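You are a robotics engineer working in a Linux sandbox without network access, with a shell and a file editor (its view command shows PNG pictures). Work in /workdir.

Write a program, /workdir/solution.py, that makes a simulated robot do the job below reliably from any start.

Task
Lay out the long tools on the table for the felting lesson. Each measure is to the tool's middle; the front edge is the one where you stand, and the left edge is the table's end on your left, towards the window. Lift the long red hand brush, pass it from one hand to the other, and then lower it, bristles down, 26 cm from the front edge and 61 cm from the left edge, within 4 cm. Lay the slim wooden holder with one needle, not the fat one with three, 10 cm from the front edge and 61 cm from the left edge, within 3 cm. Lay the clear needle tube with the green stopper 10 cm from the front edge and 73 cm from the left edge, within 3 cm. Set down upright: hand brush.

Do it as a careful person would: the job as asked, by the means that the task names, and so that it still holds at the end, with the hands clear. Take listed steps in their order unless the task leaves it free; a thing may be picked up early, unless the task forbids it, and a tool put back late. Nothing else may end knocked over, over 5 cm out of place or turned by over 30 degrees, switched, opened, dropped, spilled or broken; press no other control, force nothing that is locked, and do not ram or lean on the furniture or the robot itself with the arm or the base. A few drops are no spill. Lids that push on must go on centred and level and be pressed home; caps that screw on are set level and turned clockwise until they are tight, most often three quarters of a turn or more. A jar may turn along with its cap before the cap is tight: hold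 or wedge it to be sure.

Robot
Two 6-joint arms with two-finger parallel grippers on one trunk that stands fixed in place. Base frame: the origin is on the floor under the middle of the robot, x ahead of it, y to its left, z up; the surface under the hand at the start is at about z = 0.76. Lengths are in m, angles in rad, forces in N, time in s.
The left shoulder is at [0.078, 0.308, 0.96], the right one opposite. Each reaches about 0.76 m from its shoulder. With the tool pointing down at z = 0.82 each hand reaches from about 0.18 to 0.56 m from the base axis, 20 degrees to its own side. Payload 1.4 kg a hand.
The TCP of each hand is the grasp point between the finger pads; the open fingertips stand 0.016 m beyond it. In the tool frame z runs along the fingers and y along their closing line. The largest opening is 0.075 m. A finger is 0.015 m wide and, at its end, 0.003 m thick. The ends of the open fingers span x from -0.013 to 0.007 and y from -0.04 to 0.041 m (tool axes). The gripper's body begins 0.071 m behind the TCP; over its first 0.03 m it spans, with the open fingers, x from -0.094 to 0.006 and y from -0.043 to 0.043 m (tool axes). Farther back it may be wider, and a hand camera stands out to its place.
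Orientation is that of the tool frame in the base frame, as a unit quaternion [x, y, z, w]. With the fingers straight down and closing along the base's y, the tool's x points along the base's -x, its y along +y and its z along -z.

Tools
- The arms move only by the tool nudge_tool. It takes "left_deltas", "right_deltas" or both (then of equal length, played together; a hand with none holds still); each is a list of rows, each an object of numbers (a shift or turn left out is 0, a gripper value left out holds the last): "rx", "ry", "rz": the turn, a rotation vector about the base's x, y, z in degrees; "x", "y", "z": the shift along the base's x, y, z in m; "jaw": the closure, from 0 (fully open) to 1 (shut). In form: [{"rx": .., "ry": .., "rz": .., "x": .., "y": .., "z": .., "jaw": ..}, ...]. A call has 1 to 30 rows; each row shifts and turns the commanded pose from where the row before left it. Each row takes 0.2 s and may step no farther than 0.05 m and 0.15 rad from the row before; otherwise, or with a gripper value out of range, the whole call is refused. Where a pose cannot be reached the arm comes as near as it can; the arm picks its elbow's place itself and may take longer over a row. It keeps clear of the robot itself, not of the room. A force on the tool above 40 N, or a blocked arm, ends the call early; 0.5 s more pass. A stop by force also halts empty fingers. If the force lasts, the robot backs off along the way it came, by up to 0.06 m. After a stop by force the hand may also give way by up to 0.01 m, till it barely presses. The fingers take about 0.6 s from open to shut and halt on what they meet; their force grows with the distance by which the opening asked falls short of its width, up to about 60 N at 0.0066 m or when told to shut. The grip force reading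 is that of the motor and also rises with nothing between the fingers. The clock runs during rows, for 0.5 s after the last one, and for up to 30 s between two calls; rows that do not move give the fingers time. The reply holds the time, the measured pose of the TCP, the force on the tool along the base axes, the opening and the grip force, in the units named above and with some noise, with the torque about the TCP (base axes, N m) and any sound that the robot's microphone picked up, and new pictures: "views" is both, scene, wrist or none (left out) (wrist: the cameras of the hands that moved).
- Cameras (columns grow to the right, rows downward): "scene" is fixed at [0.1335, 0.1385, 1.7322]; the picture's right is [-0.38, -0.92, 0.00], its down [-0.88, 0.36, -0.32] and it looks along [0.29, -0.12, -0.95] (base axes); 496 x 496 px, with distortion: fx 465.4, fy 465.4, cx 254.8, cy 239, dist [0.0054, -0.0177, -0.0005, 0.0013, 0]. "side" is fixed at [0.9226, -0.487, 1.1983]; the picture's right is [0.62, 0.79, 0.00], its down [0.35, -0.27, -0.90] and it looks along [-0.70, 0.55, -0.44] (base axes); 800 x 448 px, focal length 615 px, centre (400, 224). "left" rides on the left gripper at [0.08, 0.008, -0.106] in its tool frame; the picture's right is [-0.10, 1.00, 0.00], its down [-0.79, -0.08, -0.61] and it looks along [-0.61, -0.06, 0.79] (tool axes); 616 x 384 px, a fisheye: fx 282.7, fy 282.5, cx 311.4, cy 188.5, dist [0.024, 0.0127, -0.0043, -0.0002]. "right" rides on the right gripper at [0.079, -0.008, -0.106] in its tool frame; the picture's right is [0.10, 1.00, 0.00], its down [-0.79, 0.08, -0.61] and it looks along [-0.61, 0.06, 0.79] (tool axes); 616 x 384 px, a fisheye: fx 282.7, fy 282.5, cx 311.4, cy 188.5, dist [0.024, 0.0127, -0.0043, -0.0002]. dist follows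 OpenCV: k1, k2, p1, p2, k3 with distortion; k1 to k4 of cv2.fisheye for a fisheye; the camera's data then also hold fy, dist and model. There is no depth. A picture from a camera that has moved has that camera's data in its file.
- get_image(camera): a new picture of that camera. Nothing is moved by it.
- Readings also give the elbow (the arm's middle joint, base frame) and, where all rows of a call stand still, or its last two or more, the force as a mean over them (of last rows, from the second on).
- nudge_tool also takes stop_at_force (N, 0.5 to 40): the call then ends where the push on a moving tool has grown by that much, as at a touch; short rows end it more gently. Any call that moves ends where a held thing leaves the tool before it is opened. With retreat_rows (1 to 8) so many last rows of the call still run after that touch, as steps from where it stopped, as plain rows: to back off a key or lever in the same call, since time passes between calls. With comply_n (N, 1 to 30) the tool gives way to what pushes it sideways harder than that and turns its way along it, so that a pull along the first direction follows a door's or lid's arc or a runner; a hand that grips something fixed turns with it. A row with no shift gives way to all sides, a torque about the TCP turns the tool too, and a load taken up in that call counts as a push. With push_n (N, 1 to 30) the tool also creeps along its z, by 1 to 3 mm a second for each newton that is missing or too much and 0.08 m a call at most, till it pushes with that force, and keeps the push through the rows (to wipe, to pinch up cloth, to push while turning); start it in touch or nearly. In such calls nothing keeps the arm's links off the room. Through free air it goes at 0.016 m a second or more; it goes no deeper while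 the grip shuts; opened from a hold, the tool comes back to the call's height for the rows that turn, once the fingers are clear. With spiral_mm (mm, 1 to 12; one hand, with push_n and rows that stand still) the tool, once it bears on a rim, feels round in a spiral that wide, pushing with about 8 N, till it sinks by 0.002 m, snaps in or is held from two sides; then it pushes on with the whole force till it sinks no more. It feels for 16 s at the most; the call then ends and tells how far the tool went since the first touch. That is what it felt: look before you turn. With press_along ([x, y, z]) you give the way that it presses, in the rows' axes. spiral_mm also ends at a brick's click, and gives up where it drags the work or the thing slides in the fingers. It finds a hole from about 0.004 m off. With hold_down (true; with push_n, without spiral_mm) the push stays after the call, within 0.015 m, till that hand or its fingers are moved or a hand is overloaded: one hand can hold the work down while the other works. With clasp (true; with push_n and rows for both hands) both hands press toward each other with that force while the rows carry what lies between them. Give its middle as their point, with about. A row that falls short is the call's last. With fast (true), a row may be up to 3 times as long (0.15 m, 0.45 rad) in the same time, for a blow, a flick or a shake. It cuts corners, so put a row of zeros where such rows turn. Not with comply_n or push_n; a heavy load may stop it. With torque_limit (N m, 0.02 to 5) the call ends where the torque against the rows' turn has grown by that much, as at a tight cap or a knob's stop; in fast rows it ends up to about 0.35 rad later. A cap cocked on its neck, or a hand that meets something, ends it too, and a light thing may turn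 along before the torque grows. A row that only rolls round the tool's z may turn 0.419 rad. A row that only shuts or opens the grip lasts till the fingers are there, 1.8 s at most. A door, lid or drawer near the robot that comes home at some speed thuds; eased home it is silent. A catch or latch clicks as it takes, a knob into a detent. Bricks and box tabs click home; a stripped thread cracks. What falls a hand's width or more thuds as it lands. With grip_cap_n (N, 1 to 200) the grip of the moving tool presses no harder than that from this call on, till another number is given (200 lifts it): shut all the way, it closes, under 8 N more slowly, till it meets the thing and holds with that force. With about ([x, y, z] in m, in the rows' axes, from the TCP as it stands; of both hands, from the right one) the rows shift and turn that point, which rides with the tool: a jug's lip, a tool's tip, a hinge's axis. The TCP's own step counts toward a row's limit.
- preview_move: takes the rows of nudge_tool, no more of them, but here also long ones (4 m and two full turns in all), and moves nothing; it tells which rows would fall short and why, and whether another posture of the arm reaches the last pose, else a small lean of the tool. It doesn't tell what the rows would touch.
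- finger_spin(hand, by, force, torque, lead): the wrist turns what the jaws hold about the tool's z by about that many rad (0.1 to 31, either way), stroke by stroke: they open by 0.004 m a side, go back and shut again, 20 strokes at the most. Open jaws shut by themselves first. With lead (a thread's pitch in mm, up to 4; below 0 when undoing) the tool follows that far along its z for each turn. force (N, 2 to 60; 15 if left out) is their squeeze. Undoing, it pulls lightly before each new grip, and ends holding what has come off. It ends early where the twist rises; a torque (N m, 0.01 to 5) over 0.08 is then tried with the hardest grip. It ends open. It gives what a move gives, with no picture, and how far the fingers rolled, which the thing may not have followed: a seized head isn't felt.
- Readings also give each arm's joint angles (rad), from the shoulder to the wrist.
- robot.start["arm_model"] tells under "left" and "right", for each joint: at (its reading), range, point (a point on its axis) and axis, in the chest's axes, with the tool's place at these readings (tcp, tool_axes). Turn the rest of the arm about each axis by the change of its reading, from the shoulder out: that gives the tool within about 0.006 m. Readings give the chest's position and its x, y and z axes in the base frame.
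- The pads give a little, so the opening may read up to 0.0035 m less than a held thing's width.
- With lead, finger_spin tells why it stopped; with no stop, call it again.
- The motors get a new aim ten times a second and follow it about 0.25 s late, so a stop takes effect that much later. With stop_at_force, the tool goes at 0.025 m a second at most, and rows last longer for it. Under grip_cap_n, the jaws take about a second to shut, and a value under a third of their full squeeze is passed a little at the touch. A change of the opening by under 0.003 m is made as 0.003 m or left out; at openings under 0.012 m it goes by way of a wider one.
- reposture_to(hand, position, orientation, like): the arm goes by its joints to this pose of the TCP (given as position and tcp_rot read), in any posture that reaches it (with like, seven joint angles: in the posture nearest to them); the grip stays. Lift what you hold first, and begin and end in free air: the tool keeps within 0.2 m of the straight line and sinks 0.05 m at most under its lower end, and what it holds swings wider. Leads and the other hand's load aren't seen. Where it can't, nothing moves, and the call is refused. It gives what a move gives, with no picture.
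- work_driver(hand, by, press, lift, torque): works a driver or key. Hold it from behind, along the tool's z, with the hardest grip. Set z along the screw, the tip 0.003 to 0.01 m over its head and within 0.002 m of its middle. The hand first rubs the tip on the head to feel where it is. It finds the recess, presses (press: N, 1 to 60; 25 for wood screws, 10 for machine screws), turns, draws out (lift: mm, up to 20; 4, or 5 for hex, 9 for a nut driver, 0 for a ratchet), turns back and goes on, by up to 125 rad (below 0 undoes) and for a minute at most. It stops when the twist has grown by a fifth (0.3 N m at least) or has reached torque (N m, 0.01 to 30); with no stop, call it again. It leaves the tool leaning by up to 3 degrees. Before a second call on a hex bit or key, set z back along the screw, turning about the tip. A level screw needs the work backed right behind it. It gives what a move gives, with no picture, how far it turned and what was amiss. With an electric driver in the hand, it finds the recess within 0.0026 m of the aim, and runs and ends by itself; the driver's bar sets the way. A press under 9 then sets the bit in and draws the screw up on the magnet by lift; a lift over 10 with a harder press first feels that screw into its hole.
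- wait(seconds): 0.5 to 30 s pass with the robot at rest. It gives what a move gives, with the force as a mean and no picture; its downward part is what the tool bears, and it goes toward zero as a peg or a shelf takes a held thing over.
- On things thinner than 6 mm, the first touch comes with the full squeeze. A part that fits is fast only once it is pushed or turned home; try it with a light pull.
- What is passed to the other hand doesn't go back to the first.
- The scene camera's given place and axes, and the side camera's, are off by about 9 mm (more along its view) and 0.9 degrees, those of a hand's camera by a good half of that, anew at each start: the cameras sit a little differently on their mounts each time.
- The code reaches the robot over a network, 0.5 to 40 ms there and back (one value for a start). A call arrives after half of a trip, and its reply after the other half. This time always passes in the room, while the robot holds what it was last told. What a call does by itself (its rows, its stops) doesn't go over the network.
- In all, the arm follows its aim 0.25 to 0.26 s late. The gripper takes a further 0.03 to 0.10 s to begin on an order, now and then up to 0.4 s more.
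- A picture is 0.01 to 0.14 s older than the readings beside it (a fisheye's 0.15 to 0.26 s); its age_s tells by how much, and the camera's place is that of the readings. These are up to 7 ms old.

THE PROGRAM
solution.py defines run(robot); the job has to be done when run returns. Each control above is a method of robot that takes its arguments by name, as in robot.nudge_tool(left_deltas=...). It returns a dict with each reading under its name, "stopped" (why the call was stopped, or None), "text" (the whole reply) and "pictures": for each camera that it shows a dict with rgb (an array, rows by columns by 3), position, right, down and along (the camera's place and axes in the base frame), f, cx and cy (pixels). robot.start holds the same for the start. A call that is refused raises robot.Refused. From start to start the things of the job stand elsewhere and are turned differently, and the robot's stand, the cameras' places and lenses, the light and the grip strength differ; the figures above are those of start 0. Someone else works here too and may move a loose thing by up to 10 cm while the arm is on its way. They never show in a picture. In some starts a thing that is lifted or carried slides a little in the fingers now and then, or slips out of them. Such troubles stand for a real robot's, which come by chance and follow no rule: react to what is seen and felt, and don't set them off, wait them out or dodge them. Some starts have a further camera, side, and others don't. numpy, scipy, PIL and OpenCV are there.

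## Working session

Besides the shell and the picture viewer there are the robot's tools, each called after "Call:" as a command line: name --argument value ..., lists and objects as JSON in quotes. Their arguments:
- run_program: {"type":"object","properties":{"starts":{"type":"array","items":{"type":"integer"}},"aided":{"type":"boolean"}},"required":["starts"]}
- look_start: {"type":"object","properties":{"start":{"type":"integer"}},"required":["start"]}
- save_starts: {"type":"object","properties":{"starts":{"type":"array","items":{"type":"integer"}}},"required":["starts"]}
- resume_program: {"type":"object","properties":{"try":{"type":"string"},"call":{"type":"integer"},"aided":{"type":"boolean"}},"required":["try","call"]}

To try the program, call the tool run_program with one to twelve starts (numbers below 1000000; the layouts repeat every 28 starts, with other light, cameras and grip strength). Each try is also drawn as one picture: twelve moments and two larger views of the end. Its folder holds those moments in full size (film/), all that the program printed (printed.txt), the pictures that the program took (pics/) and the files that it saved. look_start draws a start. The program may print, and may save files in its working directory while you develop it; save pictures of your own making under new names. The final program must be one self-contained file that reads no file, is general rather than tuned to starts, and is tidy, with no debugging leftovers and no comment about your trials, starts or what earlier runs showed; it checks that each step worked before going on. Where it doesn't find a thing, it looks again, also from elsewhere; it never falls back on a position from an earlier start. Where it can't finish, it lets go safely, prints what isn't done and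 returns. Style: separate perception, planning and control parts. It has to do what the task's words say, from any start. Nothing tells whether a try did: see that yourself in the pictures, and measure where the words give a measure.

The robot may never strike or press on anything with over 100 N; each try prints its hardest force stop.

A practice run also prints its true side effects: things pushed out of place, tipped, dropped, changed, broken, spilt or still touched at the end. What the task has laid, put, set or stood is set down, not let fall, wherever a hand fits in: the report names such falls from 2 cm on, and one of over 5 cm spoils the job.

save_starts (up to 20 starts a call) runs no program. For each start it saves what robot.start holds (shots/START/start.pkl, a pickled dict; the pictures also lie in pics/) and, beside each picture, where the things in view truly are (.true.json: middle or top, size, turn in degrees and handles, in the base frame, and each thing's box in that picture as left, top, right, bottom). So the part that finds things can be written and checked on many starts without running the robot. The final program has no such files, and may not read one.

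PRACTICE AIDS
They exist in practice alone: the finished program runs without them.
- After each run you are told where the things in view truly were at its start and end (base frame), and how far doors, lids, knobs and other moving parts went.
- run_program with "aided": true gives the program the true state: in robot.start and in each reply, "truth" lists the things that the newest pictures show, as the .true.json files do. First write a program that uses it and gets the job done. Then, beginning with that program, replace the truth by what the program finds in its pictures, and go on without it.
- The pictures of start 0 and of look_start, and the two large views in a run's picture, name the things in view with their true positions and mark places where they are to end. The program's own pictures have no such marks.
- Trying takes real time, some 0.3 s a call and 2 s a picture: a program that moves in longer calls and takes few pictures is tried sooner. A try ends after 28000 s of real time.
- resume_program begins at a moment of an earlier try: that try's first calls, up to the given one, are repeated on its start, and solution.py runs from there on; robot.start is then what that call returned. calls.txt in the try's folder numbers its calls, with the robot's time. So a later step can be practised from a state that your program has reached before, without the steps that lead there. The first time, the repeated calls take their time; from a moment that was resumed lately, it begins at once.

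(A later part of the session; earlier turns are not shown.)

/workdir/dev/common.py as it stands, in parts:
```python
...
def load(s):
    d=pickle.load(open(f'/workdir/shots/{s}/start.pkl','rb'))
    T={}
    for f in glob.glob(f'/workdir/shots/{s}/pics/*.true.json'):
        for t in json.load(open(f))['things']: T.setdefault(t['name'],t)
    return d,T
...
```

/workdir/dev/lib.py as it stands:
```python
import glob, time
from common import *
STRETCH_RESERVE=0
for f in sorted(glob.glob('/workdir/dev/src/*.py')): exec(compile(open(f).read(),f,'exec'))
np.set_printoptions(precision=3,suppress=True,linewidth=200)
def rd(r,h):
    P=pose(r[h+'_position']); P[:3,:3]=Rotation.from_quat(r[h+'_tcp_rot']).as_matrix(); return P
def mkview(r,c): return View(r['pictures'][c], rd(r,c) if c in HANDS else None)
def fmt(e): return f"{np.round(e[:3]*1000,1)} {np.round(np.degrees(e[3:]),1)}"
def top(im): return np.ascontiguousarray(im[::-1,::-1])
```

```bash
cd /workdir && cat dev/src/e_tools.py dev/src/p_kin.py && cat solution.py && cat dev/t12.py dev/common.py dev/mont.py
```

```text
# The brush's frame: x towards the head, z up from the bristles' tips, the origin at its middle.
BRUSH_SPINE = np.column_stack([np.linspace(-0.13, 0.135, 19), np.zeros(19),
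                               np.interp(np.linspace(-0.13, 0.135, 19), [-0.14, 0.02], [0.067, 0.053])])
STANDING_DOUBT = np.array([0.05, 0.05, 0.002, *np.radians([1.0, 1.0, 20.0])])
FALLEN_DOUBT = np.array([0.05, 0.05, 0.006, *np.radians([8.0, 5.0, 20.0])])
HELD_DOUBT = np.array([0.015, 0.004, 0.008, *np.radians([4.0, 8.0, 3.0])])
BRUSH_RESTS = (pose(), pose((0.0, 0.052, 0.018), roll=90.0), pose((0.0, -0.052, 0.018), roll=-90.0),
               pose((0.0, 0.0, 0.069), pitch=4.0, roll=180.0))


def rounded_box(offsets, half_sizes, radius):
    excess = np.stack([np.abs(o) - h + radius for o, h in zip(offsets, half_sizes)], -1)
    return np.linalg.norm(np.maximum(excess, 0.0), axis=-1) + np.minimum(excess.max(-1), 0.0) - radius


def brush_distance(points):
    """The signed distance of points, in the brush's frame, from its red head and handle."""
    x, y, z = np.moveaxis(points, -1, 0)
    head = rounded_box((x - 0.062, y, z - 0.052),
                       (0.080, np.interp(x, [0.095, 0.142], [0.0175, 0.0132]), 0.0065), 0.003)
    share = np.clip(-x / 0.139, 0.0, 1.0)
    handle = rounded_box((x + 0.069, y, z - 0.058 - 0.0095 * share),
                         (0.070, 0.0117 - 0.0018 * share, 0.0102 - 0.0022 * share), 0.008)
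    return np.minimum(head, handle)


def is_upright(brush):
    return brush[2, 2] > np.cos(np.radians(15.0))


class BrushFinder:
    """Fits the brush's shape to the red outlines in views of one moment."""

    def __init__(self, views):
        self.views = views
        origins, rays, free = [np.zeros((0, 3))], [np.zeros((0, 3))], [np.zeros(0, bool)]
        for view in views:
            pixels, against_wood = self.outline(view.colours)
            if len(pixels):
                every = max(1, len(pixels) // 160)
                camera = view.camera()
                rays.append(view.rays(pixels[::every]) @ camera[:3, :3].T)
                origins.append(np.tile(camera[:3, 3], (len(rays[-1]), 1)))
                free.append(against_wood[::every])
        self.origins, self.rays, self.free = map(np.concatenate, (origins, rays, free))

    @staticmethod
    def outline(colours):
        """The red areas' border pixels, and which of them are not the border of something in front."""
        red = ndimage.binary_fill_holes(grown(shrunk(colours.red, 1), 1))
        beyond = ((colours.brightness > -0.7) & (colours.redness + colours.yellowness > -0.25)
                  & colours.inside & ~red)
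        beyond[:4], beyond[-4:], beyond[:, :4], beyond[:, -4:] = False, False, False, False
        pixels, free = [], []
        for axis, way in itertools.product((0, 1), (1, -1)):
            border = red & ~np.roll(red, way, axis)
            pixels.append((np.argwhere(border) - 0.5 * way * np.eye(2)[axis])[:, ::-1])
            free.append(np.roll(beyond, 3 * way, axis)[border])
        return np.concatenate(pixels), np.concatenate(free)

    def grazing_points(self, brush):
        """The point of each outline ray that lies deepest in the brush, or nearest to it."""
        to_brush = inverse(brush)
        origins, rays = apply(to_brush, self.origins), self.rays @ to_brush[:3, :3].T
        offsets = BRUSH_SPINE - origins[:, None]
        reaches = np.einsum("nki,ni->nk", offsets, rays)
        nearest = np.argmin((offsets ** 2).sum(-1) - reaches ** 2, axis=1)
        span = 0.03 / np.maximum(np.hypot(rays[:, 1], rays[:, 2]), 0.25)
        index = np.arange(len(rays))
        reaches = reaches[index, nearest][:, None] + span[:, None] * np.linspace(-1.0, 1.0, 21)
        points = origins[:, None] + reaches[..., None] * rays[:, None]
        return apply(brush, points[index, np.argmin(brush_distance(points), axis=1)])

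    def misses(self, brush, points):
        distances = brush_distance(apply(inverse(brush), points))
        return np.where(self.free, distances, np.maximum(distances, 0.0))

    def fit(self, guess, doubt, axes, pivot):
        """The pose near the guess that fits best; doubt holds along the given axes, about pivot."""
        def moved(scaled):
            return disturbed(guess, ((scaled * doubt).reshape(2, 3) @ axes.T).ravel(), pivot)

        scaled = np.zeros(6)
        for scale in (0.02, 0.012, 0.008, 0.005, 0.004, 0.003, 0.002, 0.002, 0.0015, 0.0015):
            points = self.grazing_points(moved(scaled))
            now = self.misses(moved(scaled), points)
            rates = np.stack([self.misses(moved(scaled + 0.01 * unit), points) - now
                              for unit in np.eye(6)], 1) / 0.01
            weights = 0.15 / scale ** 2 / (1.0 + (now / scale) ** 2) ** 2
            normal = rates.T @ (weights[:, None] * rates) + np.eye(6)
            scaled -= np.linalg.solve(normal, rates.T @ (weights * now) + scaled)
        return moved(scaled)

    def score(self, brush):
        """How many outline points the pose explains; 0 if the pictures contradict it."""
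        misses = self.misses(brush, self.grazing_points(brush))
        fits = np.exp(-(misses / 0.003) ** 2)
        spine = apply(brush, BRUSH_SPINE)[None]
        on_wood = np.mean([sample(view.colours.wood, view.project(spine)) for view in self.views])
        sound = (fits.sum() > 0.6 * (np.abs(misses) < 0.025).sum() and on_wood < 0.12
                 and fits[self.free].sum() > 25)
        return fits.sum() if sound else 0.0

    def guesses(self):
        """Level poses along the longest red patch of each view."""
        grid = Grid((0.12, -0.7), (0.85, 0.9), 0.004)
        for view, height in itertools.product(self.views, (0.055, 0.018)):
            points = grid.points(TABLE_Z + height)
            red = sample(view.colours.red, view.project(points)) > 0.5
            labels, count = ndimage.label(grown(red, 4))
            patches = [principal_axis(points[red & (labels == label)][:, :2])
                       for label in range(1, count + 1) if (red & (labels == label)).sum() > 40]
            if patches:
                middle, way, length = max(patches, key=lambda patch: patch[2])
                slack = max(0.28 - length, 0.0) / 2
                for slide, turn, rest in itertools.product(
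                        (-slack, 0.0, slack) if slack > 0.02 else (0.0,), (0.0, 180.0),
                        BRUSH_RESTS[:1] if height > 0.05 else BRUSH_RESTS[1:]):
                    yield pose((*(middle + slide * way), TABLE_Z), heading_of(way) + turn) @ rest

    def on_table(self, last=None):
        """The pose of the brush at rest on the table, or None."""
        if self.free.sum() < 25:
            return None
        best, best_score = None, 0.0
        for guess in itertools.chain([] if last is None else [last], self.guesses()):
            standing = is_upright(guess)
            level = pose(yaw=heading_of(guess[:, 0]))
            guess = pose((*guess[:2, 3], TABLE_Z)) @ level if standing else guess
            brush = self.fit(guess, STANDING_DOUBT if standing else FALLEN_DOUBT, level[:3, :3],
                             apply(guess, (0.0, 0.0, 0.052)))
            score = self.score(brush) * (1.0 if standing else 0.93)
            if score > best_score * 1.02:
                best, best_score = brush, score
        return best

    def in_hand(self, expected, grip_point):
        """The pose of the brush that is held at a point, or None."""
        if self.free.sum() < 25:
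            return None
        fits = [self.fit(expected @ pose((slide, 0.0, 0.0)), HELD_DOUBT, expected[:3, :3], grip_point)
                for slide in (0.0, -0.025, 0.025)]
        scores = np.array([self.score(brush) for brush in fits]) * (1.03, 1.0, 1.0)
        return fits[np.argmax(scores)] if scores.max() > 0.0 else None


def principal_axis(points):
    """The middle, direction and length of a long patch of points."""
    way = np.linalg.svd(points - points.mean(0), full_matrices=False)[2][0]
    along = (points - points.mean(0)) @ way
    return points.mean(0) + way * (along.max() + along.min()) / 2, way, np.ptp(along)


class RodFinder:
    """Finds the thin tools that lie on the table by how their colour differs from the wood's."""

    def __init__(self, view, table, height):
        self.view, self.grid, self.height = view, table.grid, TABLE_Z + height
        self.plan = Plan(view, self.grid, self.height)
        self.usable = self.plan.seen & table.on_table & (self.plan.sharpness > 0.25)
        self.wood = self.usable & (sample(view.colours.wood, self.plan.pixels) > 0.5)
        self.usable &= sample(view.colours.dark | view.colours.red, self.plan.pixels) < 0.2
        yellowness = self.plan.draw(view.colours.yellowness)
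        wood_level = masked_blur(yellowness, self.wood, 16.0)
        self.yellow = (yellowness - wood_level) * self.usable

    def patches(self, mask, areas):
        """The cells of each patch whose area is in a range."""
        labels, _ = ndimage.label(mask)
        for label, box in enumerate(ndimage.find_objects(labels), 1):
            cells = np.argwhere(labels[box] == label) + [box[0].start, box[1].start]
            if areas[0] < len(cells) * CELL ** 2 < areas[1]:
                yield cells

    def strip(self, image, frame, alongs, acrosses):
        """An image's values on a lattice in a tool's frame."""
        along, across = np.meshgrid(alongs, acrosses, indexing="ij")
        points = apply(frame, np.stack([along, across, 0.0 * along], -1))
        return sample(image, ((points[..., :2] - self.grid.low) / CELL)[..., ::-1])

    def sighting(self, frame):
        row, column = np.round((frame[:2, 3] - self.grid.low) / CELL).astype(int)
        return frame, ndimage.map_coordinates(self.plan.sharpness, [[row], [column]], order=0)[0]

    def holders(self):
        """Sightings (pose, sharpness) of a slim wooden handle, with x towards its needle."""
        for cells in self.patches(self.yellow > 0.12, (0.0004, 0.003)):
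            points = self.grid.place(cells)[:, :2]
            middle, way, length = principal_axis(points)
            along = (points - middle) @ way
            if (along < -0.3 * length).sum() < (along > 0.3 * length).sum():
                way, along = -way, -along
            frame = pose((*(middle + way * (0.049 - length / 2)), self.height), heading_of(way))
            eye = apply(inverse(frame), self.view.camera()[:3, 3])
            slant = eye[2] / np.hypot(eye[1], eye[2])
            width = slant * len(cells) * CELL ** 2 / length
            flanks = self.strip(self.wood | ~self.usable, frame, np.linspace(-0.04, 0.03, 15),
                                np.array([-1.0, 1.0]) * (0.010 / slant + 0.008))
            whole = self.strip(self.usable, frame, [-0.055, 0.05], [0.0]).min() > 0.5
            if 0.072 < length < 0.118 and 0.006 < width < 0.016 and flanks.mean() > 0.6 and whole:
                yield self.sighting(frame)

    def tubes(self):
        """Sightings (pose, sharpness) of a grey tube, with x away from its green stopper."""
        green = (sample(self.view.colours.green, self.plan.pixels) > 0.5) & self.plan.seen
        alongs, acrosses = np.linspace(0.018, 0.082, 17), np.linspace(-0.02, 0.02, 21)
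        core = np.where(np.abs(acrosses) < 0.007, 1 / 7, np.where(np.abs(acrosses) > 0.015, -1 / 6, 0.0))
        for cells in self.patches(grown(green, 1), (0.00008, 0.0012)):
            stopper = self.grid.place(cells, self.height).mean(0)
            frames = [pose(stopper, yaw) for yaw in range(0, 360, 4)]
            contrasts = [np.clip(-self.strip(self.yellow, frame, alongs, acrosses), -0.05, 0.15) @ core
                         for frame in frames]
            best = int(np.argmax(np.mean(contrasts, 1)))
            frame, clear = frames[best], contrasts[best] > 0.04
            on_wood = self.strip(self.wood, frame, alongs[clear], [-0.02, 0.02]) if clear.sum() > 8 else 0
            if np.mean(on_wood) > 0.5:
                grey = np.maximum(-self.strip(self.yellow, frame, alongs[clear], acrosses) - 0.04, 1e-6)
                centres = grey @ acrosses / grey.sum(1)
                slope, offset = np.polyfit([0.0, 0.0, *alongs[clear]], [0.0, 0.0, *centres], 1)
                yield self.sighting(frame @ pose((0.0, offset, 0.0), np.degrees(np.arctan(slope)))
                                    @ pose((0.042, 0.0, 0.0)))

class Kinematics:
    """One arm's joints, solved for many tool poses at a time."""

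    def __init__(self, start, hand):
        model = start["arm_model"][hand]
        chest = pose(start["chest position"])
        chest[:3, :3] = np.array(start["chest axes"]).T
        self.used = np.flatnonzero(np.linalg.norm(model["axis"], axis=1) > 0.5)
        self.home = np.array(model["at"])[self.used]
        self.limits = np.array(model["range"])[self.used]
        self.points = apply(chest, np.array(model["point"])[self.used])
        axes = np.array(model["axis"])[self.used] @ chest[:3, :3].T
        self.axes = axes / np.linalg.norm(axes, axis=1, keepdims=True)
        tool = pose(model["tcp"])
        tool[:3, :3] = Rotation.from_matrix(np.array(model["tool_axes"]).T).as_matrix()
        self.tool = chest @ tool
        self.shoulder = self.points[0]

    def forward(self, angles):
        """The tool poses, and the joints' points and axes, for rows of joint angles."""
        frames = np.tile(np.eye(4), (len(angles), 1, 1))
        points, axes = [], []
        for point, axis, turn in zip(self.points, self.axes, (angles - self.home).T):
            points.append(frames[:, :3, :3] @ point + frames[:, :3, 3])
            axes.append(frames[:, :3, :3] @ axis)
            joint = np.tile(np.eye(4), (len(angles), 1, 1))
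            joint[:, :3, :3] = Rotation.from_rotvec(np.outer(turn, axis)).as_matrix()
            joint[:, :3, 3] = point - joint[:, :3, :3] @ point
            frames = frames @ joint
        return frames @ self.tool, np.stack(points, 1), np.stack(axes, 1)

    def solve(self, targets):
        """Joint angles for the poses, and their least room to a joint's end (below 0: no reach)."""
        targets = np.reshape(targets, (-1, 4, 4))
        angles = np.tile(self.home, (len(targets), 1))
        for _ in range(25):
            tools, points, axes = self.forward(angles)
            turns = targets[:, :3, :3] @ tools[:, :3, :3].transpose(0, 2, 1)
            misses = np.hstack([targets[:, :3, 3] - tools[:, :3, 3],
                                0.2 * Rotation.from_matrix(turns).as_rotvec()])
            rates = np.concatenate([np.cross(axes, tools[:, None, :3, 3] - points), 0.2 * axes], 2)
            normal = rates @ rates.transpose(0, 2, 1) + 1e-4 * np.eye(6)
            steps = np.linalg.solve(normal, rates @ misses[:, :, None])[:, :, 0]
            angles = np.clip(angles + np.clip(steps, -0.4, 0.4), *self.limits.T)
        room = np.minimum(angles - self.limits[:, 0], self.limits[:, 1] - angles)
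        room[:, 2] -= STRETCH_RESERVE
        miss = np.linalg.norm(misses, axis=1)
        return angles, np.where(miss < 0.001, room.min(1), -1.0 - miss)

    def room(self, targets):
        return self.solve(targets)[1]

import sys; sys.path.insert(0,'/workdir/dev')
from lib import *
def run(robot):
    last=robot.start
    cmd={h:rd(last,h) for h in HANDS}
    def rows(a,b,n):
        d=difference(a,b)/n; r=np.degrees(d[3:]); return [dict(x=d[0],y=d[1],z=d[2],rx=r[0],ry=r[1],rz=r[2])]*n
    def go(t,views='none',step=0.03,**kw):
        nonlocal last
        n=max(max(int(np.ceil(gap(cmd[h],P)[0]/step)),int(np.ceil(gap(cmd[h],P)[1]/7)),1) for h,P in t.items())
        last=robot.nudge_tool(views=views,**{h+'_deltas':rows(cmd[h],P,n)+[{'x':0}]*2 for h,P in t.items()},**kw)
        for h in t: cmd[h]=t[h]; print(h,fmt(difference(cmd[h],rd(last,h))),last[h+'_wrist_force'],last['stopped'],last['time'])
    go({'left':tool_pose((0.45,0.15,0.95),-90,25),'right':tool_pose((0.45,-0.15,0.95),90,25)})
    for x in (0.41,0.51):
      for ll,lr in ((15,15),(25,25),(30,30),(35,35),(20,35),(40,40)):
        for sep in np.arange(0.20,0.03,-0.02):
            r=robot.preview_move(left_deltas=rows(cmd['left'],tool_pose((x,0.05+sep/2,0.93),-90,ll),4),right_deltas=rows(cmd['right'],tool_pose((x,0.05-sep/2,0.93),90,lr),4))
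            if 'fall short' in r['text'] and 'row' in r['text'] and 'short by' in r['text']: print(x,ll,lr,round(sep,3),r['text'][:150]); break
        else: print(x,ll,lr,'all ok',r['text'])
    go({'left':tool_pose((0.45,0.07,0.95),-90,30),'right':tool_pose((0.45,-0.07,0.95),90,30)},views='both')
    robot.get_image(camera='side')
    go({'left':tool_pose((0.3,0.4,1.0),0,5),'right':tool_pose((0.38,-0.1,0.85),0,20)})
    print('small steps')
    for d in [(0,0,-.002)]*3+[(0,0,.002)]*4+[(0,.002,0)]*3+[(0,-.002,0)]*4:
        go({'right':shifted(cmd['right'],d)})
    for jaw in (0.5,1,0.5):
        last=robot.nudge_tool(right_deltas=[{'jaw':jaw}],views='none'); print(jaw,last['right_width'],last['right_finger_force'],last['time'])
    print('touch')
    go({'right':tool_pose((0.38,-0.1,0.80),0,20)})
    go({'right':tool_pose((0.38,-0.1,0.76),0,20)},stop_at_force=10,step=0.005); print(last['text'])
    last=robot.nudge_tool(right_deltas=[{'x':0}]*2,views='none'); print(last['right_position'],last['right_wrist_force'])
    for k in range(4):
        last=robot.nudge_tool(right_deltas=[{'z':-0.002},{'x':0},{'x':0}],views='none'); print(last['right_position'],last['right_mean force'])
    last=robot.nudge_tool(right_deltas=[{'z':0.01}]*5+[{'x':0}]*2,views='none'); print(last['right_position'],last['right_wrist_force'])
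from lib import *
import sys
R=[r for r in pickle.load(open('reg.pkl','rb')) if r[0][0]=='shot'][:int(sys.argv[1])]+pickle.load(open('reg2.pkl','rb'))
EH=[];ET=[];EB=[];miss={'h':[],'t':[]}
for key,T,C,true,vs in R:
    if gap(C,true)[0]>0.02: continue
    F=C@inverse(true); M=TableMap(); ins=apply(inverse(C),M.grid.points()); M.on_table=(ins[...,0]>0.002)&(ins[...,1]<-0.002)
    b=T['hand brush']; B=F@pose((*b['centre'][:2],0.76),b['yaw'])
    H=F@pose(T['slim wooden needle holder']['centre'],-90); U=F@pose(T['spare needle tube']['centre'],0)
    V=[]
    for k,(cam,Pc,pic,rt,e) in enumerate(vs):
        v=View(pic,rt); v.error=e; V.append(v)
        for nm,S,G,E in (('h',list(RodFinder(v,M,0.006).holders()),H,EH),('t',list(RodFinder(v,M,0.009).tubes()),U,ET)):
            if not S and cam!='left': miss[nm].append((key[1],k))
            for f,sh in S:
                d=difference(G,f); E.append(np.r_[d[:2]*1000,np.degrees(d[5])])
                if gap(G,f)[0]>0.02 or gap(G,f)[1]>8: print('BAD',nm,key,k,cam,fmt(d),sh)
    t=time.time()
    for sub in ([V[:3],V[:1]] if key[0]=='shot' else [V[:1],V[1:3],V[9:10]]):
        f=BrushFinder(sub).on_table()
        if f is None: print('no brush',key,len(sub)); continue
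        d=difference(B,f); EB.append(np.r_[d[:3]*1000,np.degrees(d[3:])])
        if gap(B,f)[0]>0.012 or gap(B,f)[1]>4: print('BAD brush',key,len(sub),fmt(d))
print(time.time()-t)
for E in (EH,ET,EB): print(len(E),np.median(E,0),np.std(E,0))
print(miss)
import pickle, json, glob, numpy as np, cv2
from mont import mont, save
def load(s):
    d=pickle.load(open(f'/workdir/shots/{s}/start.pkl','rb'))
    T={}
    for f in glob.glob(f'/workdir/shots/{s}/pics/*.true.json'):
        for t in json.load(open(f))['things']: T.setdefault(t['name'],t)
    return d,T
def proj(p,P):
    R=np.array([p['right'],p['down'],p['along']]); q=(np.asarray(P)-p['position'])@R.T
    x,y,z=q[...,0],q[...,1],q[...,2]; d=p.get('dist',[0]*5)
    if p.get('model')=='fisheye':
        r=np.hypot(x,y)+1e-12; t=np.arctan2(r,z); td=t*(1+d[0]*t**2+d[1]*t**4+d[2]*t**6+d[3]*t**8)
        u,v=x/r*td,y/r*td
    else:
        a,b=x/z,y/z; r2=a*a+b*b; k=1+d[0]*r2+d[1]*r2**2+d[4]*r2**3
        u=a*k+2*d[2]*a*b+d[3]*(r2+2*a*a); v=b*k+d[2]*(r2+2*b*b)+2*d[3]*a*b
    return np.stack([p['f']*u+p['cx'],p.get('fy',p['f'])*v+p['cy']],-1)
def ortho(p,x0,x1,y0,y1,res,z=0.76):
    X,Y=np.meshgrid(np.arange(x1,x0,-res),np.arange(y1,y0,-res),indexing='ij')
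    uv=proj(p,np.stack([X,Y,0*X+z],-1)).astype(np.float32)
    return cv2.remap(p['rgb'],uv[...,0],uv[...,1],cv2.INTER_LINEAR)
import pickle, sys, cv2, numpy as np
def mont(imgs, cols, labels=None):
    h=max(i.shape[0] for i in imgs); w=max(i.shape[1] for i in imgs)
    rows=(len(imgs)+cols-1)//cols
    M=np.zeros((rows*h,cols*w,3),np.uint8)
    for k,i in enumerate(imgs):
        i=i.copy()
        if labels: cv2.putText(i,str(labels[k]),(5,20),0,0.7,(255,255,0),2)
        M[(k//cols)*h:(k//cols)*h+i.shape[0],(k%cols)*w:(k%cols)*w+i.shape[1]]=i
    return M
def save(p,M): cv2.imwrite(p,M[...,::-1])
if __name__=='__main__':
    cam=sys.argv[1]; cols=int(sys.argv[2]); ss=sys.argv[4:]
    save(sys.argv[3],mont([pickle.load(open(f'shots/{s}/start.pkl','rb'))['pictures'][cam]['rgb'] for s in ss],cols,ss))
```

View /workdir/start0/pics/000_scene.png

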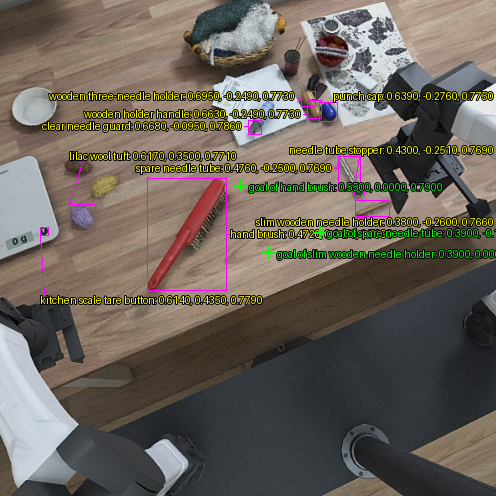

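View /workdir/start0/pics/000_side.png

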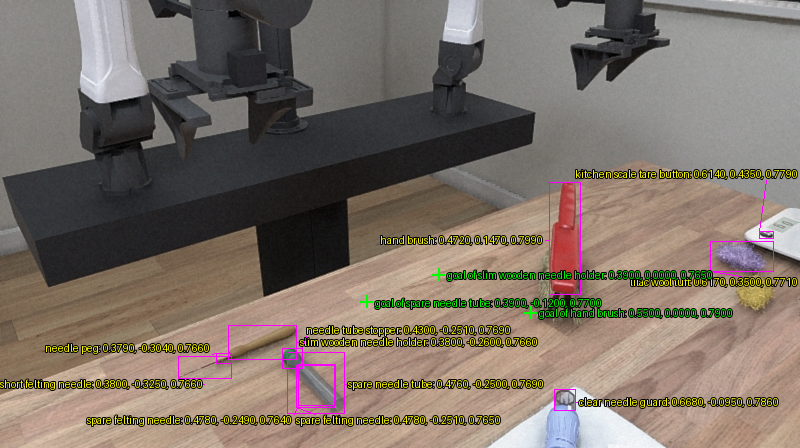

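```bash
cd /workdir/dev && cat t4.py t6.py summ.py && python summ.py | head -60 && ls ../runs ../runs/* | head -80; cat ../shots/0/pics/*scene*.true.json | head -c 5000
```

```text
from lib import *
import sys
ims=[]
for s in sys.argv[1:]:
    L=pickle.load(open(f'../runs/004_start{s}/log.pkl','rb'))
    t=time.time()
    V=[mkview(L[1][2],'scene')]+[mkview(L[i][2],h) for i in (3,2,1) for h in HANDS]
    M=TableMap(); P=M.build(V); print('start',s,len(P),time.time()-t)
    for v in V: print('  ',v.pivot,fmt(v.error),getattr(v,'support',None),v.registered)
    for i in (4,5,6):
        for h in HANDS:
            t=time.time(); v=mkview(L[i][2],h); ok=M.register(v); print('   >',h,v.pivot,fmt(v.error),getattr(v,'support',None),ok,round(time.time()-t,1))
    g=np.clip(128+50*M.total/np.maximum(M.weight,1e-6),0,255).astype(np.uint8)
    ims.append(top(np.dstack([g]*3)))
    pickle.dump([v.error for v in V],open(f'err{s}.pkl','wb'))
save('m1.png',mont(ims[:2],1))
from lib import *
import sys
from multiprocessing import Pool
def job(key):
    kind,s=key
    d,T=load(s); c=T['craft table']['top']; true=pose((c[0]-0.49,c[1]+0.76,0.76))
    if kind=='shot': R=[(d,c) for c in ('scene','right','left')]
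    else:
        L=pickle.load(open(f'../runs/004_start{s}/log.pkl','rb'))
        R=[(L[1][2],'scene')]+[(L[i][2],h) for i in (3,2,1) for h in HANDS]
    V=[mkview(*r) for r in R]
    M=TableMap(); P=M.build(V)
    try: C=M.find_corner(P)
    except Failure as e: print(key,e,len(P)); return None
    if kind=='run':
        for i in (4,5,6):
            for h in HANDS:
                v=mkview(L[i][2],h)
                if M.register(v): V.append(v); R.append((L[i][2],h))
    e=difference(true,C); print(key,len(P),fmt(e),flush=True)
    return key,T,C,true,[(r[1],v.camera(),{k:x for k,x in r[0]['pictures'][r[1]].items()},v.read_tool,v.error) for r,v in zip(R,V) if v.registered]
if __name__=='__main__':
    cv2.setNumThreads(1)
    out=Pool(2).map(job,[('run',s) for s in (3,6,15,22,24,11)],1)
    pickle.dump([o for o in out if o],open('reg2.pkl','wb'))
import pickle, json, glob, os
for s in sorted(int(x) for x in os.listdir('shots')):
    d=pickle.load(open(f'shots/{s}/start.pkl','rb'))
    T={}
    for f in glob.glob(f'shots/{s}/pics/*.true.json'):
        for t in json.load(open(f))['things']: T.setdefault(t['name'],t)
    print(s, list(d['pictures']), 'L',d['left_position'],'R',d['right_position'], 'scene',d['pictures']['scene']['position'],d['pictures']['scene']['along'],d['pictures']['scene']['rgb'].shape, d['pictures']['scene']['f'])
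    for n in ['craft table','hand brush','slim wooden needle holder','spare needle tube','wooden three-needle holder']:
        t=T.get(n)
        if t: print('    ',n,{k:v for k,v in t.items() if k in('top','centre','size','yaw','tilt')})
        else: print('    ',n,None)
../runs:
003_start0
004_start11
004_start15
004_start22
004_start24
004_start3
004_start6
005_start3

../runs/003_start0:
calls.txt
film
film.png
log.pkl
pics
printed.txt
solution.py

../runs/004_start11:
calls.txt
film
film.png
log.pkl
pics
printed.txt
solution.py

../runs/004_start15:
calls.txt
film
film.png
log.pkl
pics
printed.txt
solution.py

../runs/004_start22:
calls.txt
film
film.png
log.pkl
pics
printed.txt
solution.py

../runs/004_start24:
calls.txt
film
film.png
log.pkl
pics
printed.txt
solution.py

../runs/004_start3:
calls.txt
film
film.png
log.pkl
pics
printed.txt
solution.py

../runs/004_start6:
calls.txt
film
film.png
log.pkl
pics
printed.txt
solution.py

../runs/005_start3:
calls.txt
film
film.png
pics
printed.txt
solution.py
{"time_s": 0.0, "things": [{"name": "hand brush", "centre": [0.472, 0.147, 0.799], "size": [0.284, 0.036, 0.078], "yaw": -52.0, "tilt": 0, "foot_top_z": [0.76, 0.838], "handles": [[0.42, 0.214, 0.823]], "box": [147, 178, 226, 290]}, {"name": "craft table", "top": [0.78, -0.15, 0.76], "size": [1.48, 0.94], "yaw": -90.0}, {"name": "slim wooden needle holder", "centre": [0.38, -0.26, 0.766], "size": [0.012, 0.011, 0.081], "yaw": 0.0, "tilt": 90, "foot_top_z": [0.76, 0.771], "box": [355, 200, 389, 216]}, {"name": "spare needle tube", "centre": [0.476, -0.25, 0.769], "size": [0.019, 0.019, 0.088], "yaw": -90.0, "tilt": 90, "foot_top_z": [0.756, 0.781], "box": [338, 156, 360, 191]}, {"name": "needle peg", "centre": [0.379, -0.304, 0.766], "size": [0.003, 0.005, 0.024],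 "yaw": 0.0, "tilt": 90, "foot_top_z": [0.763, 0.768]}, {"name": "short felting needle", "centre": [0.38, -0.325, 0.766], "size": [0.004, 0.001, 0.07], "yaw": 0.0, "tilt": 90, "foot_top_z": [0.765, 0.766]}, {"name": "needle tube stopper", "centre": [0.43, -0.251, 0.769], "size": [0.018, 0.017, 0.015], "yaw": -90.0, "tilt": 90, "foot_top_z": [0.757, 0.78], "box": [354, 187, 364, 195]}, {"name": "spare felting needle", "centre": [0.478, -0.251, 0.765], "size": [0.005, 0.002, 0.076], "yaw": -89.0, "tilt": 90, "foot_top_z": [0.762, 0.767]}, {"name": "spare felting needle", "centre": [0.478, -0.249, 0.764], "size": [0.005, 0.002, 0.076], "yaw": -90.0, "tilt": 90, "foot_top_z": [0.762, 0.766]}, {"name": "kitchen scale tare button", "centre": [0.614, 0.435, 0.779], "handles": [[0.614, 0.435, 0.781]], "moves": "slides", "axis": [0.0, 0.0, -1.0], "now": -0.0, "shut_open": [0.0, 0.002], "box": [40, 227, 48, 235]}, {"name": "lilac wool tuft", "centre": [0.617, 0.35, 0.771], "corners": [[0.642, 0.356, 0.769], [0.622, 0.367, 0.77], [0.593, 0.345, 0.773], [0.602, 0.334, 0.773]], "top_z": 0.782, "box": [69, 204, 95, 231]}, {"name": "tool drawer", "centre": [0.499, 0.27, 0.664], "handles": [[0.303, 0.27, 0.682]], "moves": "slides", "axis": [-1.0, 0.0, 0.0], "now": 0.0, "shut_open": [0.0, 0.3]}, {"name": "punch cap", "centre": [0.639, -0.276, 0.775], "size": [0.031, 0.031, 0.041], "yaw": -85.0, "tilt": 90, "foot_top_z": [0.756, 0.794], "box": [319, 102, 337, 121]}, {"name": "wooden holder handle", "centre": [0.663, -0.249, 0.773], "size": [0.021, 0.02, 0.053], "yaw": -90.0, "tilt": 90, "foot_top_z": [0.763, 0.783], "box": [307, 100, 321, 118]}, {"name": "clear needle guard", "centre": [0.668, -0.095, 0.786], "moves": "slides", "axis": [0.58, -0.81, 0.0], "now": -0.0, "shut_open": [0.0, 0.022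], "box": [248, 120, 261, 134]}, {"name": "wooden three-needle holder", "centre": [0.695, -0.249, 0.773], "size": [0.027, 0.026, 0.027], "yaw": -90.0, "tilt": 90, "foot_top_z": [0.76, 0.786], "box": [301, 91, 315, 106]}]}Traceback (most recent call last):
  File "/workdir/dev/summ.py", line 2, in <module>
    for s in sorted(int(x) for x in os.listdir('shots')):
                                    ~~~~~~~~~~^^^^^^^^^
FileNotFoundError: [Errno 2] No such file or directory: 'shots'
```

```bash
cd /workdir/dev && cat > t13.py <<'EOF'
from lib import *
for s in range(40):
    d,T=load(s); c=T['craft table']['top']; b=T['hand brush']
    h=T['slim wooden needle holder']['centre']; u=T['spare needle tube']['centre']
    print(s, 'corner',round(c[0]-.49,3),round(c[1]+.76,3),'brush',b['centre'][:2],b['yaw'],'rel',np.round([b['centre'][0]-c[0]+.49,b['centre'][1]-c[1]-.76],2),'holder',h[:2],'tube',u[:2], 'L',np.round(d['left_position'],2),'R',np.round(d['right_position'],2))
d,T=load(0)
print(d['arm_model']); print(d['text'])
names=set()
for s in range(40):
    d,T=load(s); c=T['craft table']['top']
    for n,t in T.items():
        if n not in names and 'centre' in t:
            names.add(n); print(n,np.round([t['centre'][0]-c[0]+.49,t['centre'][1]-c[1]-.76,t['centre'][2]-.76],3),t.get('size'),t.get('yaw'),t.get('foot_top_z'))
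EOF
python t13.py; cat ../runs/005_start3/printed.txt | head -70
```

```text
0 corner 0.29 0.61 brush [0.472, 0.147] -52.0 rel [ 0.18 -0.46] holder [0.38, -0.26] tube [0.476, -0.25] L [0.29 0.42 0.95] R [ 0.31 -0.25  0.99]
1 corner 0.29 0.61 brush [0.452, 0.022] 91.0 rel [ 0.16 -0.59] holder [0.38, -0.26] tube [0.476, -0.251] L [0.29 0.42 1.01] R [ 0.28 -0.18  1.03]
2 corner 0.34 0.66 brush [0.566, 0.06] 176.0 rel [ 0.23 -0.6 ] holder [0.43, -0.21] tube [0.526, -0.201] L [0.25 0.1  1.03] R [ 0.29 -0.16  0.99]
3 corner 0.24 0.71 brush [0.372, 0.111] 69.0 rel [ 0.13 -0.6 ] holder [0.33, -0.16] tube [0.426, -0.151] L [0.31 0.13 0.99] R [ 0.3  -0.14  0.99]
4 corner 0.34 0.66 brush [0.46, 0.14] 71.0 rel [ 0.12 -0.52] holder [0.43, -0.21] tube [0.526, -0.201] L [0.27 0.45 1.02] R [ 0.31 -0.14  1.  ]
5 corner 0.29 0.61 brush [0.383, -0.053] 46.0 rel [ 0.09 -0.66] holder [0.38, -0.26] tube [0.476, -0.251] L [0.27 0.06 0.99] R [ 0.32 -0.24  0.99]
6 corner 0.29 0.66 brush [0.467, 0.044] 34.0 rel [ 0.18 -0.62] holder [0.38, -0.21] tube [0.476, -0.201] L [0.26 0.09 0.99] R [ 0.29 -0.17  0.99]
7 corner 0.24 0.66 brush [0.405, 0.274] -36.0 rel [ 0.17 -0.39] holder [0.33, -0.21] tube [0.426, -0.201] L [0.26 0.07 0.98] R [ 0.31 -0.13  0.97]
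8 corner 0.29 0.66 brush [0.463, 0.186] 117.0 rel [ 0.17 -0.47] holder [0.38, -0.21] tube [0.476, -0.201] L [0.27 0.45 1.  ] R [ 0.34 -0.2   0.95]
9 corner 0.29 0.61 brush [0.518, 0.098] 69.0 rel [ 0.23 -0.51] holder [0.38, -0.26] tube [0.476, -0.251] L [0.29 0.42 1.  ] R [ 0.34 -0.21  0.95]
10 corner 0.29 0.71 brush [0.392, 0.079] 3.0 rel [ 0.1  -0.63] holder [0.38, -0.16] tube [0.476, -0.15] L [0.26 0.46 1.01] R [ 0.31 -0.11  0.99]
11 corner 0.34 0.61 brush [0.525, 0.206] -54.0 rel [ 0.19 -0.4 ] holder [0.43, -0.26] tube [0.526, -0.251] L [0.29 0.43 1.01] R [ 0.34 -0.21  0.99]
12 corner 0.34 0.66 brush [0.451, 0.208] 100.0 rel [ 0.11 -0.45] holder [0.43, -0.21] tube [0.526, -0.201] L [0.27 0.45 1.01] R [ 0.31 -0.13  0.95]
13 corner 0.29 0.66 brush [0.459, 0.141] 64.0 rel [ 0.17 -0.52] holder [0.38, -0.21] tube [0.476, -0.201] L [0.28 0.45 0.99] R [ 0.29 -0.16  0.99]
14 corner 0.29 0.71 brush [0.473, 0.381] -68.0 rel [ 0.18 -0.33] holder [0.38, -0.16] tube [0.476, -0.151] L [0.31 0.55 0.95] R [ 0.25 -0.1   1.01]
15 corner 0.24 0.66 brush [0.313, 0.306] -125.0 rel [ 0.07 -0.35] holder [0.33, -0.21] tube [0.426, -0.201] L [0.31 0.13 0.95] R [ 0.31 -0.13  1.  ]
16 corner 0.29 0.66 brush [0.437, 0.12] -95.0 rel [ 0.15 -0.54] holder [0.38, -0.21] tube [0.476, -0.201] L [0.35 0.49 0.95] R [ 0.33 -0.21  0.95]
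17 corner 0.29 0.61 brush [0.535, 0.203] -100.0 rel [ 0.24 -0.41] holder [0.38, -0.26] tube [0.476, -0.251] L [0.36 0.47 0.95] R [ 0.31 -0.24  1.02]
18 corner 0.34 0.66 brush [0.501, 0.101] -155.0 rel [ 0.16 -0.56] holder [0.43, -0.21] tube [0.526, -0.201] L [0.28 0.44 1.02] R [ 0.28 -0.17  0.99]
19 corner 0.29 0.66 brush [0.439, 0.107] -68.0 rel [ 0.15 -0.55] holder [0.38, -0.21] tube [0.476, -0.201] L [0.28 0.44 0.99] R [ 0.3  -0.14  0.99]
20 corner 0.29 0.66 brush [0.397, 0.231] -4.0 rel [ 0.11 -0.43] holder [0.38, -0.21] tube [0.476, -0.201] L [0.27 0.45 0.95] R [ 0.3  -0.14  1.02]
21 corner 0.29 0.61 brush [0.522, 0.128] 129.0 rel [ 0.23 -0.48] holder [0.38, -0.26] tube [0.476, -0.251] L [0.29 0.43 0.95] R [ 0.29 -0.17  1.01]
22 corner 0.29 0.61 brush [0.501, 0.068] -112.0 rel [ 0.21 -0.54] holder [0.38, -0.26] tube [0.476, -0.251] L [0.29 0.42 0.95] R [ 0.32 -0.24  0.98]
23 corner 0.29 0.66 brush [0.482, 0.156] 37.0 rel [ 0.19 -0.5 ] holder [0.38, -0.21] tube [0.476, -0.201] L [0.28 0.45 0.95] R [ 0.34 -0.19  0.95]
24 corner 0.29 0.66 brush [0.444, 0.082] 146.0 rel [ 0.15 -0.58] holder [0.38, -0.21] tube [0.476, -0.201] L [0.28 0.44 1.02] R [ 0.33 -0.22  0.99]
25 corner 0.29 0.66 brush [0.501, 0.093] 98.0 rel [ 0.21 -0.57] holder [0.38, -0.21] tube [0.476, -0.201] L [0.28 0.44 1.02] R [ 0.31 -0.13  0.99]
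26 corner 0.24 0.61 brush [0.449, 0.136] 64.0 rel [ 0.21 -0.47] holder [0.33, -0.26] tube [0.426, -0.251] L [0.29 0.42 0.95] R [ 0.31 -0.24  0.95]
27 corner 0.34 0.66 brush [0.382, 0.123] -87.0 rel [ 0.04 -0.54] holder [0.43, -0.21] tube [0.526, -0.201] L [0.28 0.44 0.98] R [ 0.29 -0.16  1.01]
28 corner 0.29 0.61 brush [0.472, 0.147] -52.0 rel [ 0.18 -0.46] holder [0.38, -0.26] tube [0.476, -0.251] L [0.29 0.42 0.98] R [ 0.33 -0.21  0.95]
29 corner 0.29 0.61 brush [0.452, 0.022] 91.0 rel [ 0.16 -0.59] holder [0.38, -0.26] tube [0.476, -0.251] L [0.29 0.42 0.95] R [ 0.31 -0.25  0.95]
30 corner 0.34 0.66 brush [0.566, 0.06] 176.0 rel [ 0.23 -0.6 ] holder [0.43, -0.21] tube [0.526, -0.201] L [0.28 0.44 0.99] R [ 0.28 -0.19  1.02]
31 corner 0.24 0.71 brush [0.372, 0.111] 69.0 rel [ 0.13 -0.6 ] holder [0.33, -0.16] tube [0.426, -0.151] L [0.3  0.14 0.99] R [ 0.3  -0.14  0.99]
32 corner 0.34 0.66 brush [0.46, 0.14] 71.0 rel [ 0.12 -0.52] holder [0.43, -0.21] tube [0.526, -0.201] L [0.27 0.45 0.99] R [ 0.29 -0.17  0.99]
33 corner 0.29 0.61 brush [0.383, -0.053] 46.0 rel [ 0.09 -0.66] holder [0.38, -0.26] tube [0.476, -0.251] L [0.27 0.07 0.99] R [ 0.28 -0.19  1.02]
34 corner 0.29 0.66 brush [0.467, 0.044] 34.0 rel [ 0.18 -0.62] holder [0.38, -0.21] tube [0.476, -0.201] L [0.31 0.12 0.99] R [ 0.27 -0.19  1.03]
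35 corner 0.24 0.66 brush [0.405, 0.274] -36.0 rel [ 0.17 -0.39] holder [0.33, -0.21] tube [0.426, -0.201] L [0.27 0.45 0.95] R [ 0.38 -0.2   0.95]
36 corner 0.29 0.66 brush [0.463, 0.186] 117.0 rel [ 0.17 -0.47] holder [0.38, -0.21] tube [0.476, -0.201] L [0.27 0.45 0.95] R [ 0.3  -0.15  1.01]
37 corner 0.29 0.61 brush [0.518, 0.098] 69.0 rel [ 0.23 -0.51] holder [0.38, -0.26] tube [0.476, -0.251] L [0.29 0.42 1.01] R [ 0.34 -0.25  0.95]
38 corner 0.29 0.71 brush [0.392, 0.079] 3.0 rel [ 0.1  -0.63] holder [0.38, -0.16] tube [0.476, -0.151] L [0.3  0.14 0.99] R [ 0.3  -0.14  0.99]
39 corner 0.34 0.61 brush [0.525, 0.206] -54.0 rel [ 0.19 -0.4 ] holder [0.43, -0.26] tube [0.526, -0.251] L [0.36 0.48 0.95] R [ 0.36 -0.17  0.95]
{'left': {'at': [-0.41574, 0.10681, 0.0, 1.83033, 1.20061, 1.58301, -0.4119], 'range': [[-2.58309, 3.01942], [-1.53589, 2.05949], [0.0, 0.0], [0.03491, 3.05433], [-1.53589, 1.53589], [0.03491, 3.10669], [-2.05949, 2.05949]], 'point': [[0.06, 0.3, -0.0409], [0.0783, 0.3081, 0.0], [0.0783, 0.3081, 0.0], [0.1041, 0.3194, 0.2625], [0.333, 0.4205, 0.2308], [0.3694, 0.4366, 0.1569], [0.3332, 0.4211, 0.1215]], 'axis': [[0.0, 0.0, -1.0], [-0.4039, 0.9148, 0.0], [0.0, 0.0, 0.0], [-0.4039, 0.9148, 0.0], [-0.4039, 0.9148, 0.0], [0.9148, 0.4039, 0.0039], [0.0013, -0.0128, 0.9999]], 'slides': [False, False, False, False, False, False, False], 'tcp': [0.289, 0.4226, -0.0095], 'tool_axes': [[-1.0, -0.0039, 0.0013], [-0.0039, 0.9999, 0.0128], [-0.0013, 0.0128, -0.9999]]}, 'right': {'at': [0.1672, 0.07505, 0.0, 1.72316, 1.33046, 1.56434, 0.16842], 'range': [[-2.58309, 3.01942], [-1.53589, 2.05949], [0.0, 0.0], [0.03491, 3.05433], [-1.53589, 1.53589], [0.03491, 3.10669], [-2.05949, 2.05949]], 'point': [[0.06, -0.3, -0.0409], [0.0797, -0.2966, 0.0], [0.0797, -0.2966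, 0.0], [0.0993, -0.2933, 0.2633], [0.348, -0.2514, 0.2665], [0.3878, -0.2447, 0.193], [0.3493, -0.2509, 0.1572]], 'axis': [[0.0, 0.0, 1.0], [-0.1665, 0.9861, 0.0], [0.0, 0.0, 0.0], [-0.1665, 0.9861, 0.0], [-0.1665, 0.9861, 0.0], [-0.986, -0.1664, -0.0129], [0.0116, 0.0085, -0.9999]], 'slides': [False, False, False, False, False, False, False], 'tcp': [0.3068, -0.2498, 0.0257], 'tool_axes': [[-0.9999, 0.0011, -0.0116], [0.001, 1.0, 0.0085], [0.0116, 0.0085, -0.9999]]}}
time: 0.0
left_position: [0.2891, 0.4225, 0.9504]
left_tcp_rot: [-0.002, 1.0, 0.006, -0.001]
left_wrist_force: [0.6, 0.6, 0.2]
left_moment: [0.01, 0.0, 0.03]
left_width: 0.075
left_finger_force: 0.0
left_joint angles: [-0.415, 0.106, 0.0, 1.831, 1.201, 1.583, -0.412]
left_elbow: [0.1041, 0.3187, 1.2221]
right_position: [0.3069, -0.2499, 0.9858]
right_tcp_rot: [0.001, 1.0, 0.004, 0.006]
right_wrist_force: [-0.8, -0.5, 0.3]
right_moment: [-0.02, 0.01, -0.01]
right_width: 0.075
right_finger_force: 0.0
right_joint angles: [0.168, 0.075, 0.0, 1.723, 1.33, 1.564, 0.168]
right_elbow: [0.0991, -0.2931, 1.2229]
chest position: [0.0001, -0.0001, 0.96]
chest axes: [[1.0, 0.0, 0.0], [0.0, 1.0, 0.0], [0.0, 0.0, 1.0]]
hand brush [ 0.182 -0.463  0.039] [0.284, 0.036, 0.078] -52.0 [0.76, 0.838]
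slim wooden needle holder [ 0.09  -0.87   0.006] [0.012, 0.011, 0.081] 0.0 [0.76, 0.771]
spare needle tube [ 0.186 -0.86   0.009] [0.019, 0.019, 0.088] -90.0 [0.756, 0.781]
needle peg [ 0.089 -0.914  0.006] [0.003, 0.005, 0.024] 0.0 [0.763, 0.768]
short felting needle [ 0.09  -0.935  0.006] [0.004, 0.001, 0.07] 0.0 [0.765, 0.766]
needle tube stopper [ 0.14  -0.861  0.009] [0.018, 0.017, 0.015] -90.0 [0.757, 0.78]
spare felting needle [ 0.188 -0.861  0.005] [0.005, 0.002, 0.076] -89.0 [0.762, 0.767]
kitchen scale tare button [ 0.324 -0.175  0.019] None None None
lilac wool tuft [ 0.327 -0.26   0.011] None None None
tool drawer [ 0.209 -0.34  -0.096] None None None
punch cap [ 0.349 -0.886  0.015] [0.031, 0.031, 0.041] -85.0 [0.756, 0.794]
wooden holder handle [ 0.373 -0.859  0.013] [0.021, 0.02, 0.053] -90.0 [0.763, 0.783]
clear needle guard [ 0.378 -0.705  0.026] None None None
wooden three-needle holder [ 0.405 -0.859  0.013] [0.027, 0.026, 0.027] -90.0 [0.76, 0.786]
guard lock collar [ 0.386 -0.715  0.026] None None None
seven-needle felting punch [ 0.404 -0.741  0.026] [0.029, 0.029, 0.056] 36.0 [0.768, 0.804]
white foam block [ 0.387 -1.013  0.01 ] None None None
holder needle [ 0.44  -0.858  0.018] [0.005, 0.005, 0.079] -90.0 [0.775, 0.78]
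kitchen scale [ 0.41  -0.12   0.009] [0.17, 0.22, 0.018] -90.0 [0.76, 0.778]
yellow wool tuft [ 0.381 -0.33   0.009] None None None
left [-2.   0.   2.7] [ 0.4 -0.   0.3] [-4.8, 1.7, -2.4] None 3.8
right [-1.3  0.6  1.2] [-0.1 -0.4 -0. ] [-5.6, -0.6, -1.7] None 3.8
0.41 15 15 0.1 left hand would fall short: row 4 (row 4: the arm would meet the other arm; short by 0.014 m and 0.035 rad; another posture of the arm reaches the las
0.41 25 25 0.06 left hand would fall short: row 4 (row 4: the arm would meet the other arm; short by 0.01 m and 0.0 rad; another posture of the arm reaches the last p
0.41 30 30 0.04 left hand would fall short: row 4 (row 4: the arm would meet the other arm; short by 0.011 m and 0.017 rad; another posture of the arm reaches the las
0.41 35 35 all ok every row is in reach
0.41 20 35 0.06 left hand would fall short: row 4 (row 4: the arm would meet the other arm; short by 0.006 m and 0.0 rad; another posture of the arm reaches the last 
0.41 40 40 all ok every row is in reach
0.51 15 15 0.2 right hand would fall short: row 4 (row 4: joint 4 at its end (1 is at the shoulder); short by 0.02 m and 0.035 rad; no clear posture reaches the last
0.51 25 25 0.14 right hand would fall short: row 4 (row 4: joint 4 at its end (1 is at the shoulder); short by 0.009 m and 0.0 rad; no clear posture reaches the last 
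0.51 30 30 0.1 right hand would fall short: row 4 (row 4: joint 4 at its end (1 is at the shoulder); short by 0.007 m and 0.0 rad; no clear posture reaches the last 
0.51 35 35 0.04 right hand would fall short: row 4 (row 4: the arm can't take that pose from this posture; short by 0.008 m and 0.0 rad; no clear posture reaches the 
0.51 20 35 0.04 left hand would fall short: row 4 (row 4: the arm would meet the other arm; short by 0.01 m and 0.017 rad; another posture of the arm reaches the last
0.51 40 40 all ok every row is in reach
left [-1.8  3.6  0.4] [ 0.6  0.1 -0. ] [-4.9, 2.9, -2.2] None 5.7
right [-2.1 -1.9  2.3] [-0.2 -0.1 -0. ] [-3.2, -1.1, 0.7] None 5.7
left [ 0.5 -0.2  1. ] [-0.2 -0.2 -0.4] [0.5, 0.5, -1.5] None 9.4
right [3.1 1.5 5.6] [ 0.8 -0.7  0.1] [-0.2, 0.0, 2.3] None 9.4
small steps
right [1.5 1.7 6.2] [ 0.7 -0.5  0. ] [0.4, -0.5, 2.1] None 10.6
right [1.2 1.6 6.1] [ 0.6 -0.4 -0. ] [0.9, 0.1, 2.0] None 11.7
right [0.9 1.9 5.7] [ 0.6 -0.4  0.1] [-1.0, 0.0, 0.9] None 12.8
right [1.  1.8 3.7] [ 0.6 -0.4  0.1] [-1.8, -1.1, 0.2] None 13.9
right [0.1 1.3 1.9] [ 0.5 -0.1  0.1] [-1.7, -1.6, -0.7] None 15.0
right [-0.7  0.8 -0.2] [ 0.2 -0.  -0.1] [-0.2, -0.6, -0.5] None 16.1
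right [-1.8 -0.1 -2.3] [0.1 0.3 0. ] [-1.3, -0.8, -1.3] None 17.2
right [-1.8 -0.4 -1.3] [0.1 0.2 0. ] [-2.1, -1.8, -1.0] None 18.4
right [0.  1.  1.7] [ 0.5 -0.2  0.1] [-2.3, -2.5, 0.1] None 19.5
right [-0.1  0.7  2.7] [ 0.5 -0.3  0.1] [-2.2, -3.2, 0.5] None 20.6
right [0.2 2.2 2.7] [ 0.5 -0.3 -0. ] [-1.0, -2.0, 0.2] None 21.7
right [0.8 3.1 2.8] [ 0.5 -0.3 -0.1] [-0.3, -0.1, -0.7] None 22.8
right [0.3 3.2 1.7] [ 0.2 -0.1 -0.1] [0.9, 2.6, 0.3] None 23.9
right [-0.4  3.1  0.4] [ 0.2  0.1 -0.2] [1.7, 2.0, 0.1] None 25.1
0.5 0.0379 0.1 26.0
1 0.0 39.6 26.9
0.5 0.0379 0.0 27.8
touch
right [1.8 2.8 6.1] [ 0.5 -0.4 -0.1] [-0.3, 0.4, 2.4] None 29.1
right [ 1.3  3.4 17.6] [ 0.5 -0.4 -0. ] [-2.4, -0.6, 8.6] None 31.8
time: 31.8
left_position: [0.3007, 0.3998, 1.0013]
left_tcp_rot: [0.002, 0.999, -0.002, 0.046]
left_wrist_force: [0.5, 0.0, 0.2]
left_mean force: [0.25, -0.46, -0.46]
left_moment: [-0.03, -0.04, -0.02]
left_width: 0.0749
left_finger_force: 0.0
left_joint angles: [-0.358, 0.037, 0.0, 1.691, 1.328, 1.534, -0.36]
left_elbow: [0.088, 0.3099, 1.2241]
right_position: [0.3813, -0.0966, 0.7776]
right_tcp_rot: [0.001, 0.984, 0.004, 0.177]
right_wrist_force: [-2.4, -0.6, 8.6]
right_mean force: [-2.64, -1.35, 10.44]
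right_moment: [0.09, 0.13, 0.01]
right_width: 0.0379
right_finger_force: 0.0
right_joint angles: [0.586, 0.536, 0.0, 2.002, 0.298, 1.759, 0.559]
right_elbow: [0.1889, -0.2141, 1.1869]
right joints allow a turn about the tool's z of: [1.396, -2.793]
chest position: [0.0001, 0.0001, 0.9598]
chest axes: [[1.0, 0.0, 0.0002], [0.0, 1.0, 0.0], [-0.0002, 0.0, 1.0]]
[0.3813, -0.0966, 0.7776] [-1.9, -1.4, 10.0]
[0.3814, -0.0967, 0.7775] [-3.19, -1.43, 11.57]
[0.3814, -0.0968, 0.7774] [-3.48, -1.98, 12.6]
[0.3815, -0.0968, 0.7772] [-4.17, -2.04, 14.11]
[0.3815, -0.0968, 0.7771] [-4.72, -2.66, 15.21]
[0.3758, -0.1006, 0.7988] [0.1, 0.7, -1.2]
```

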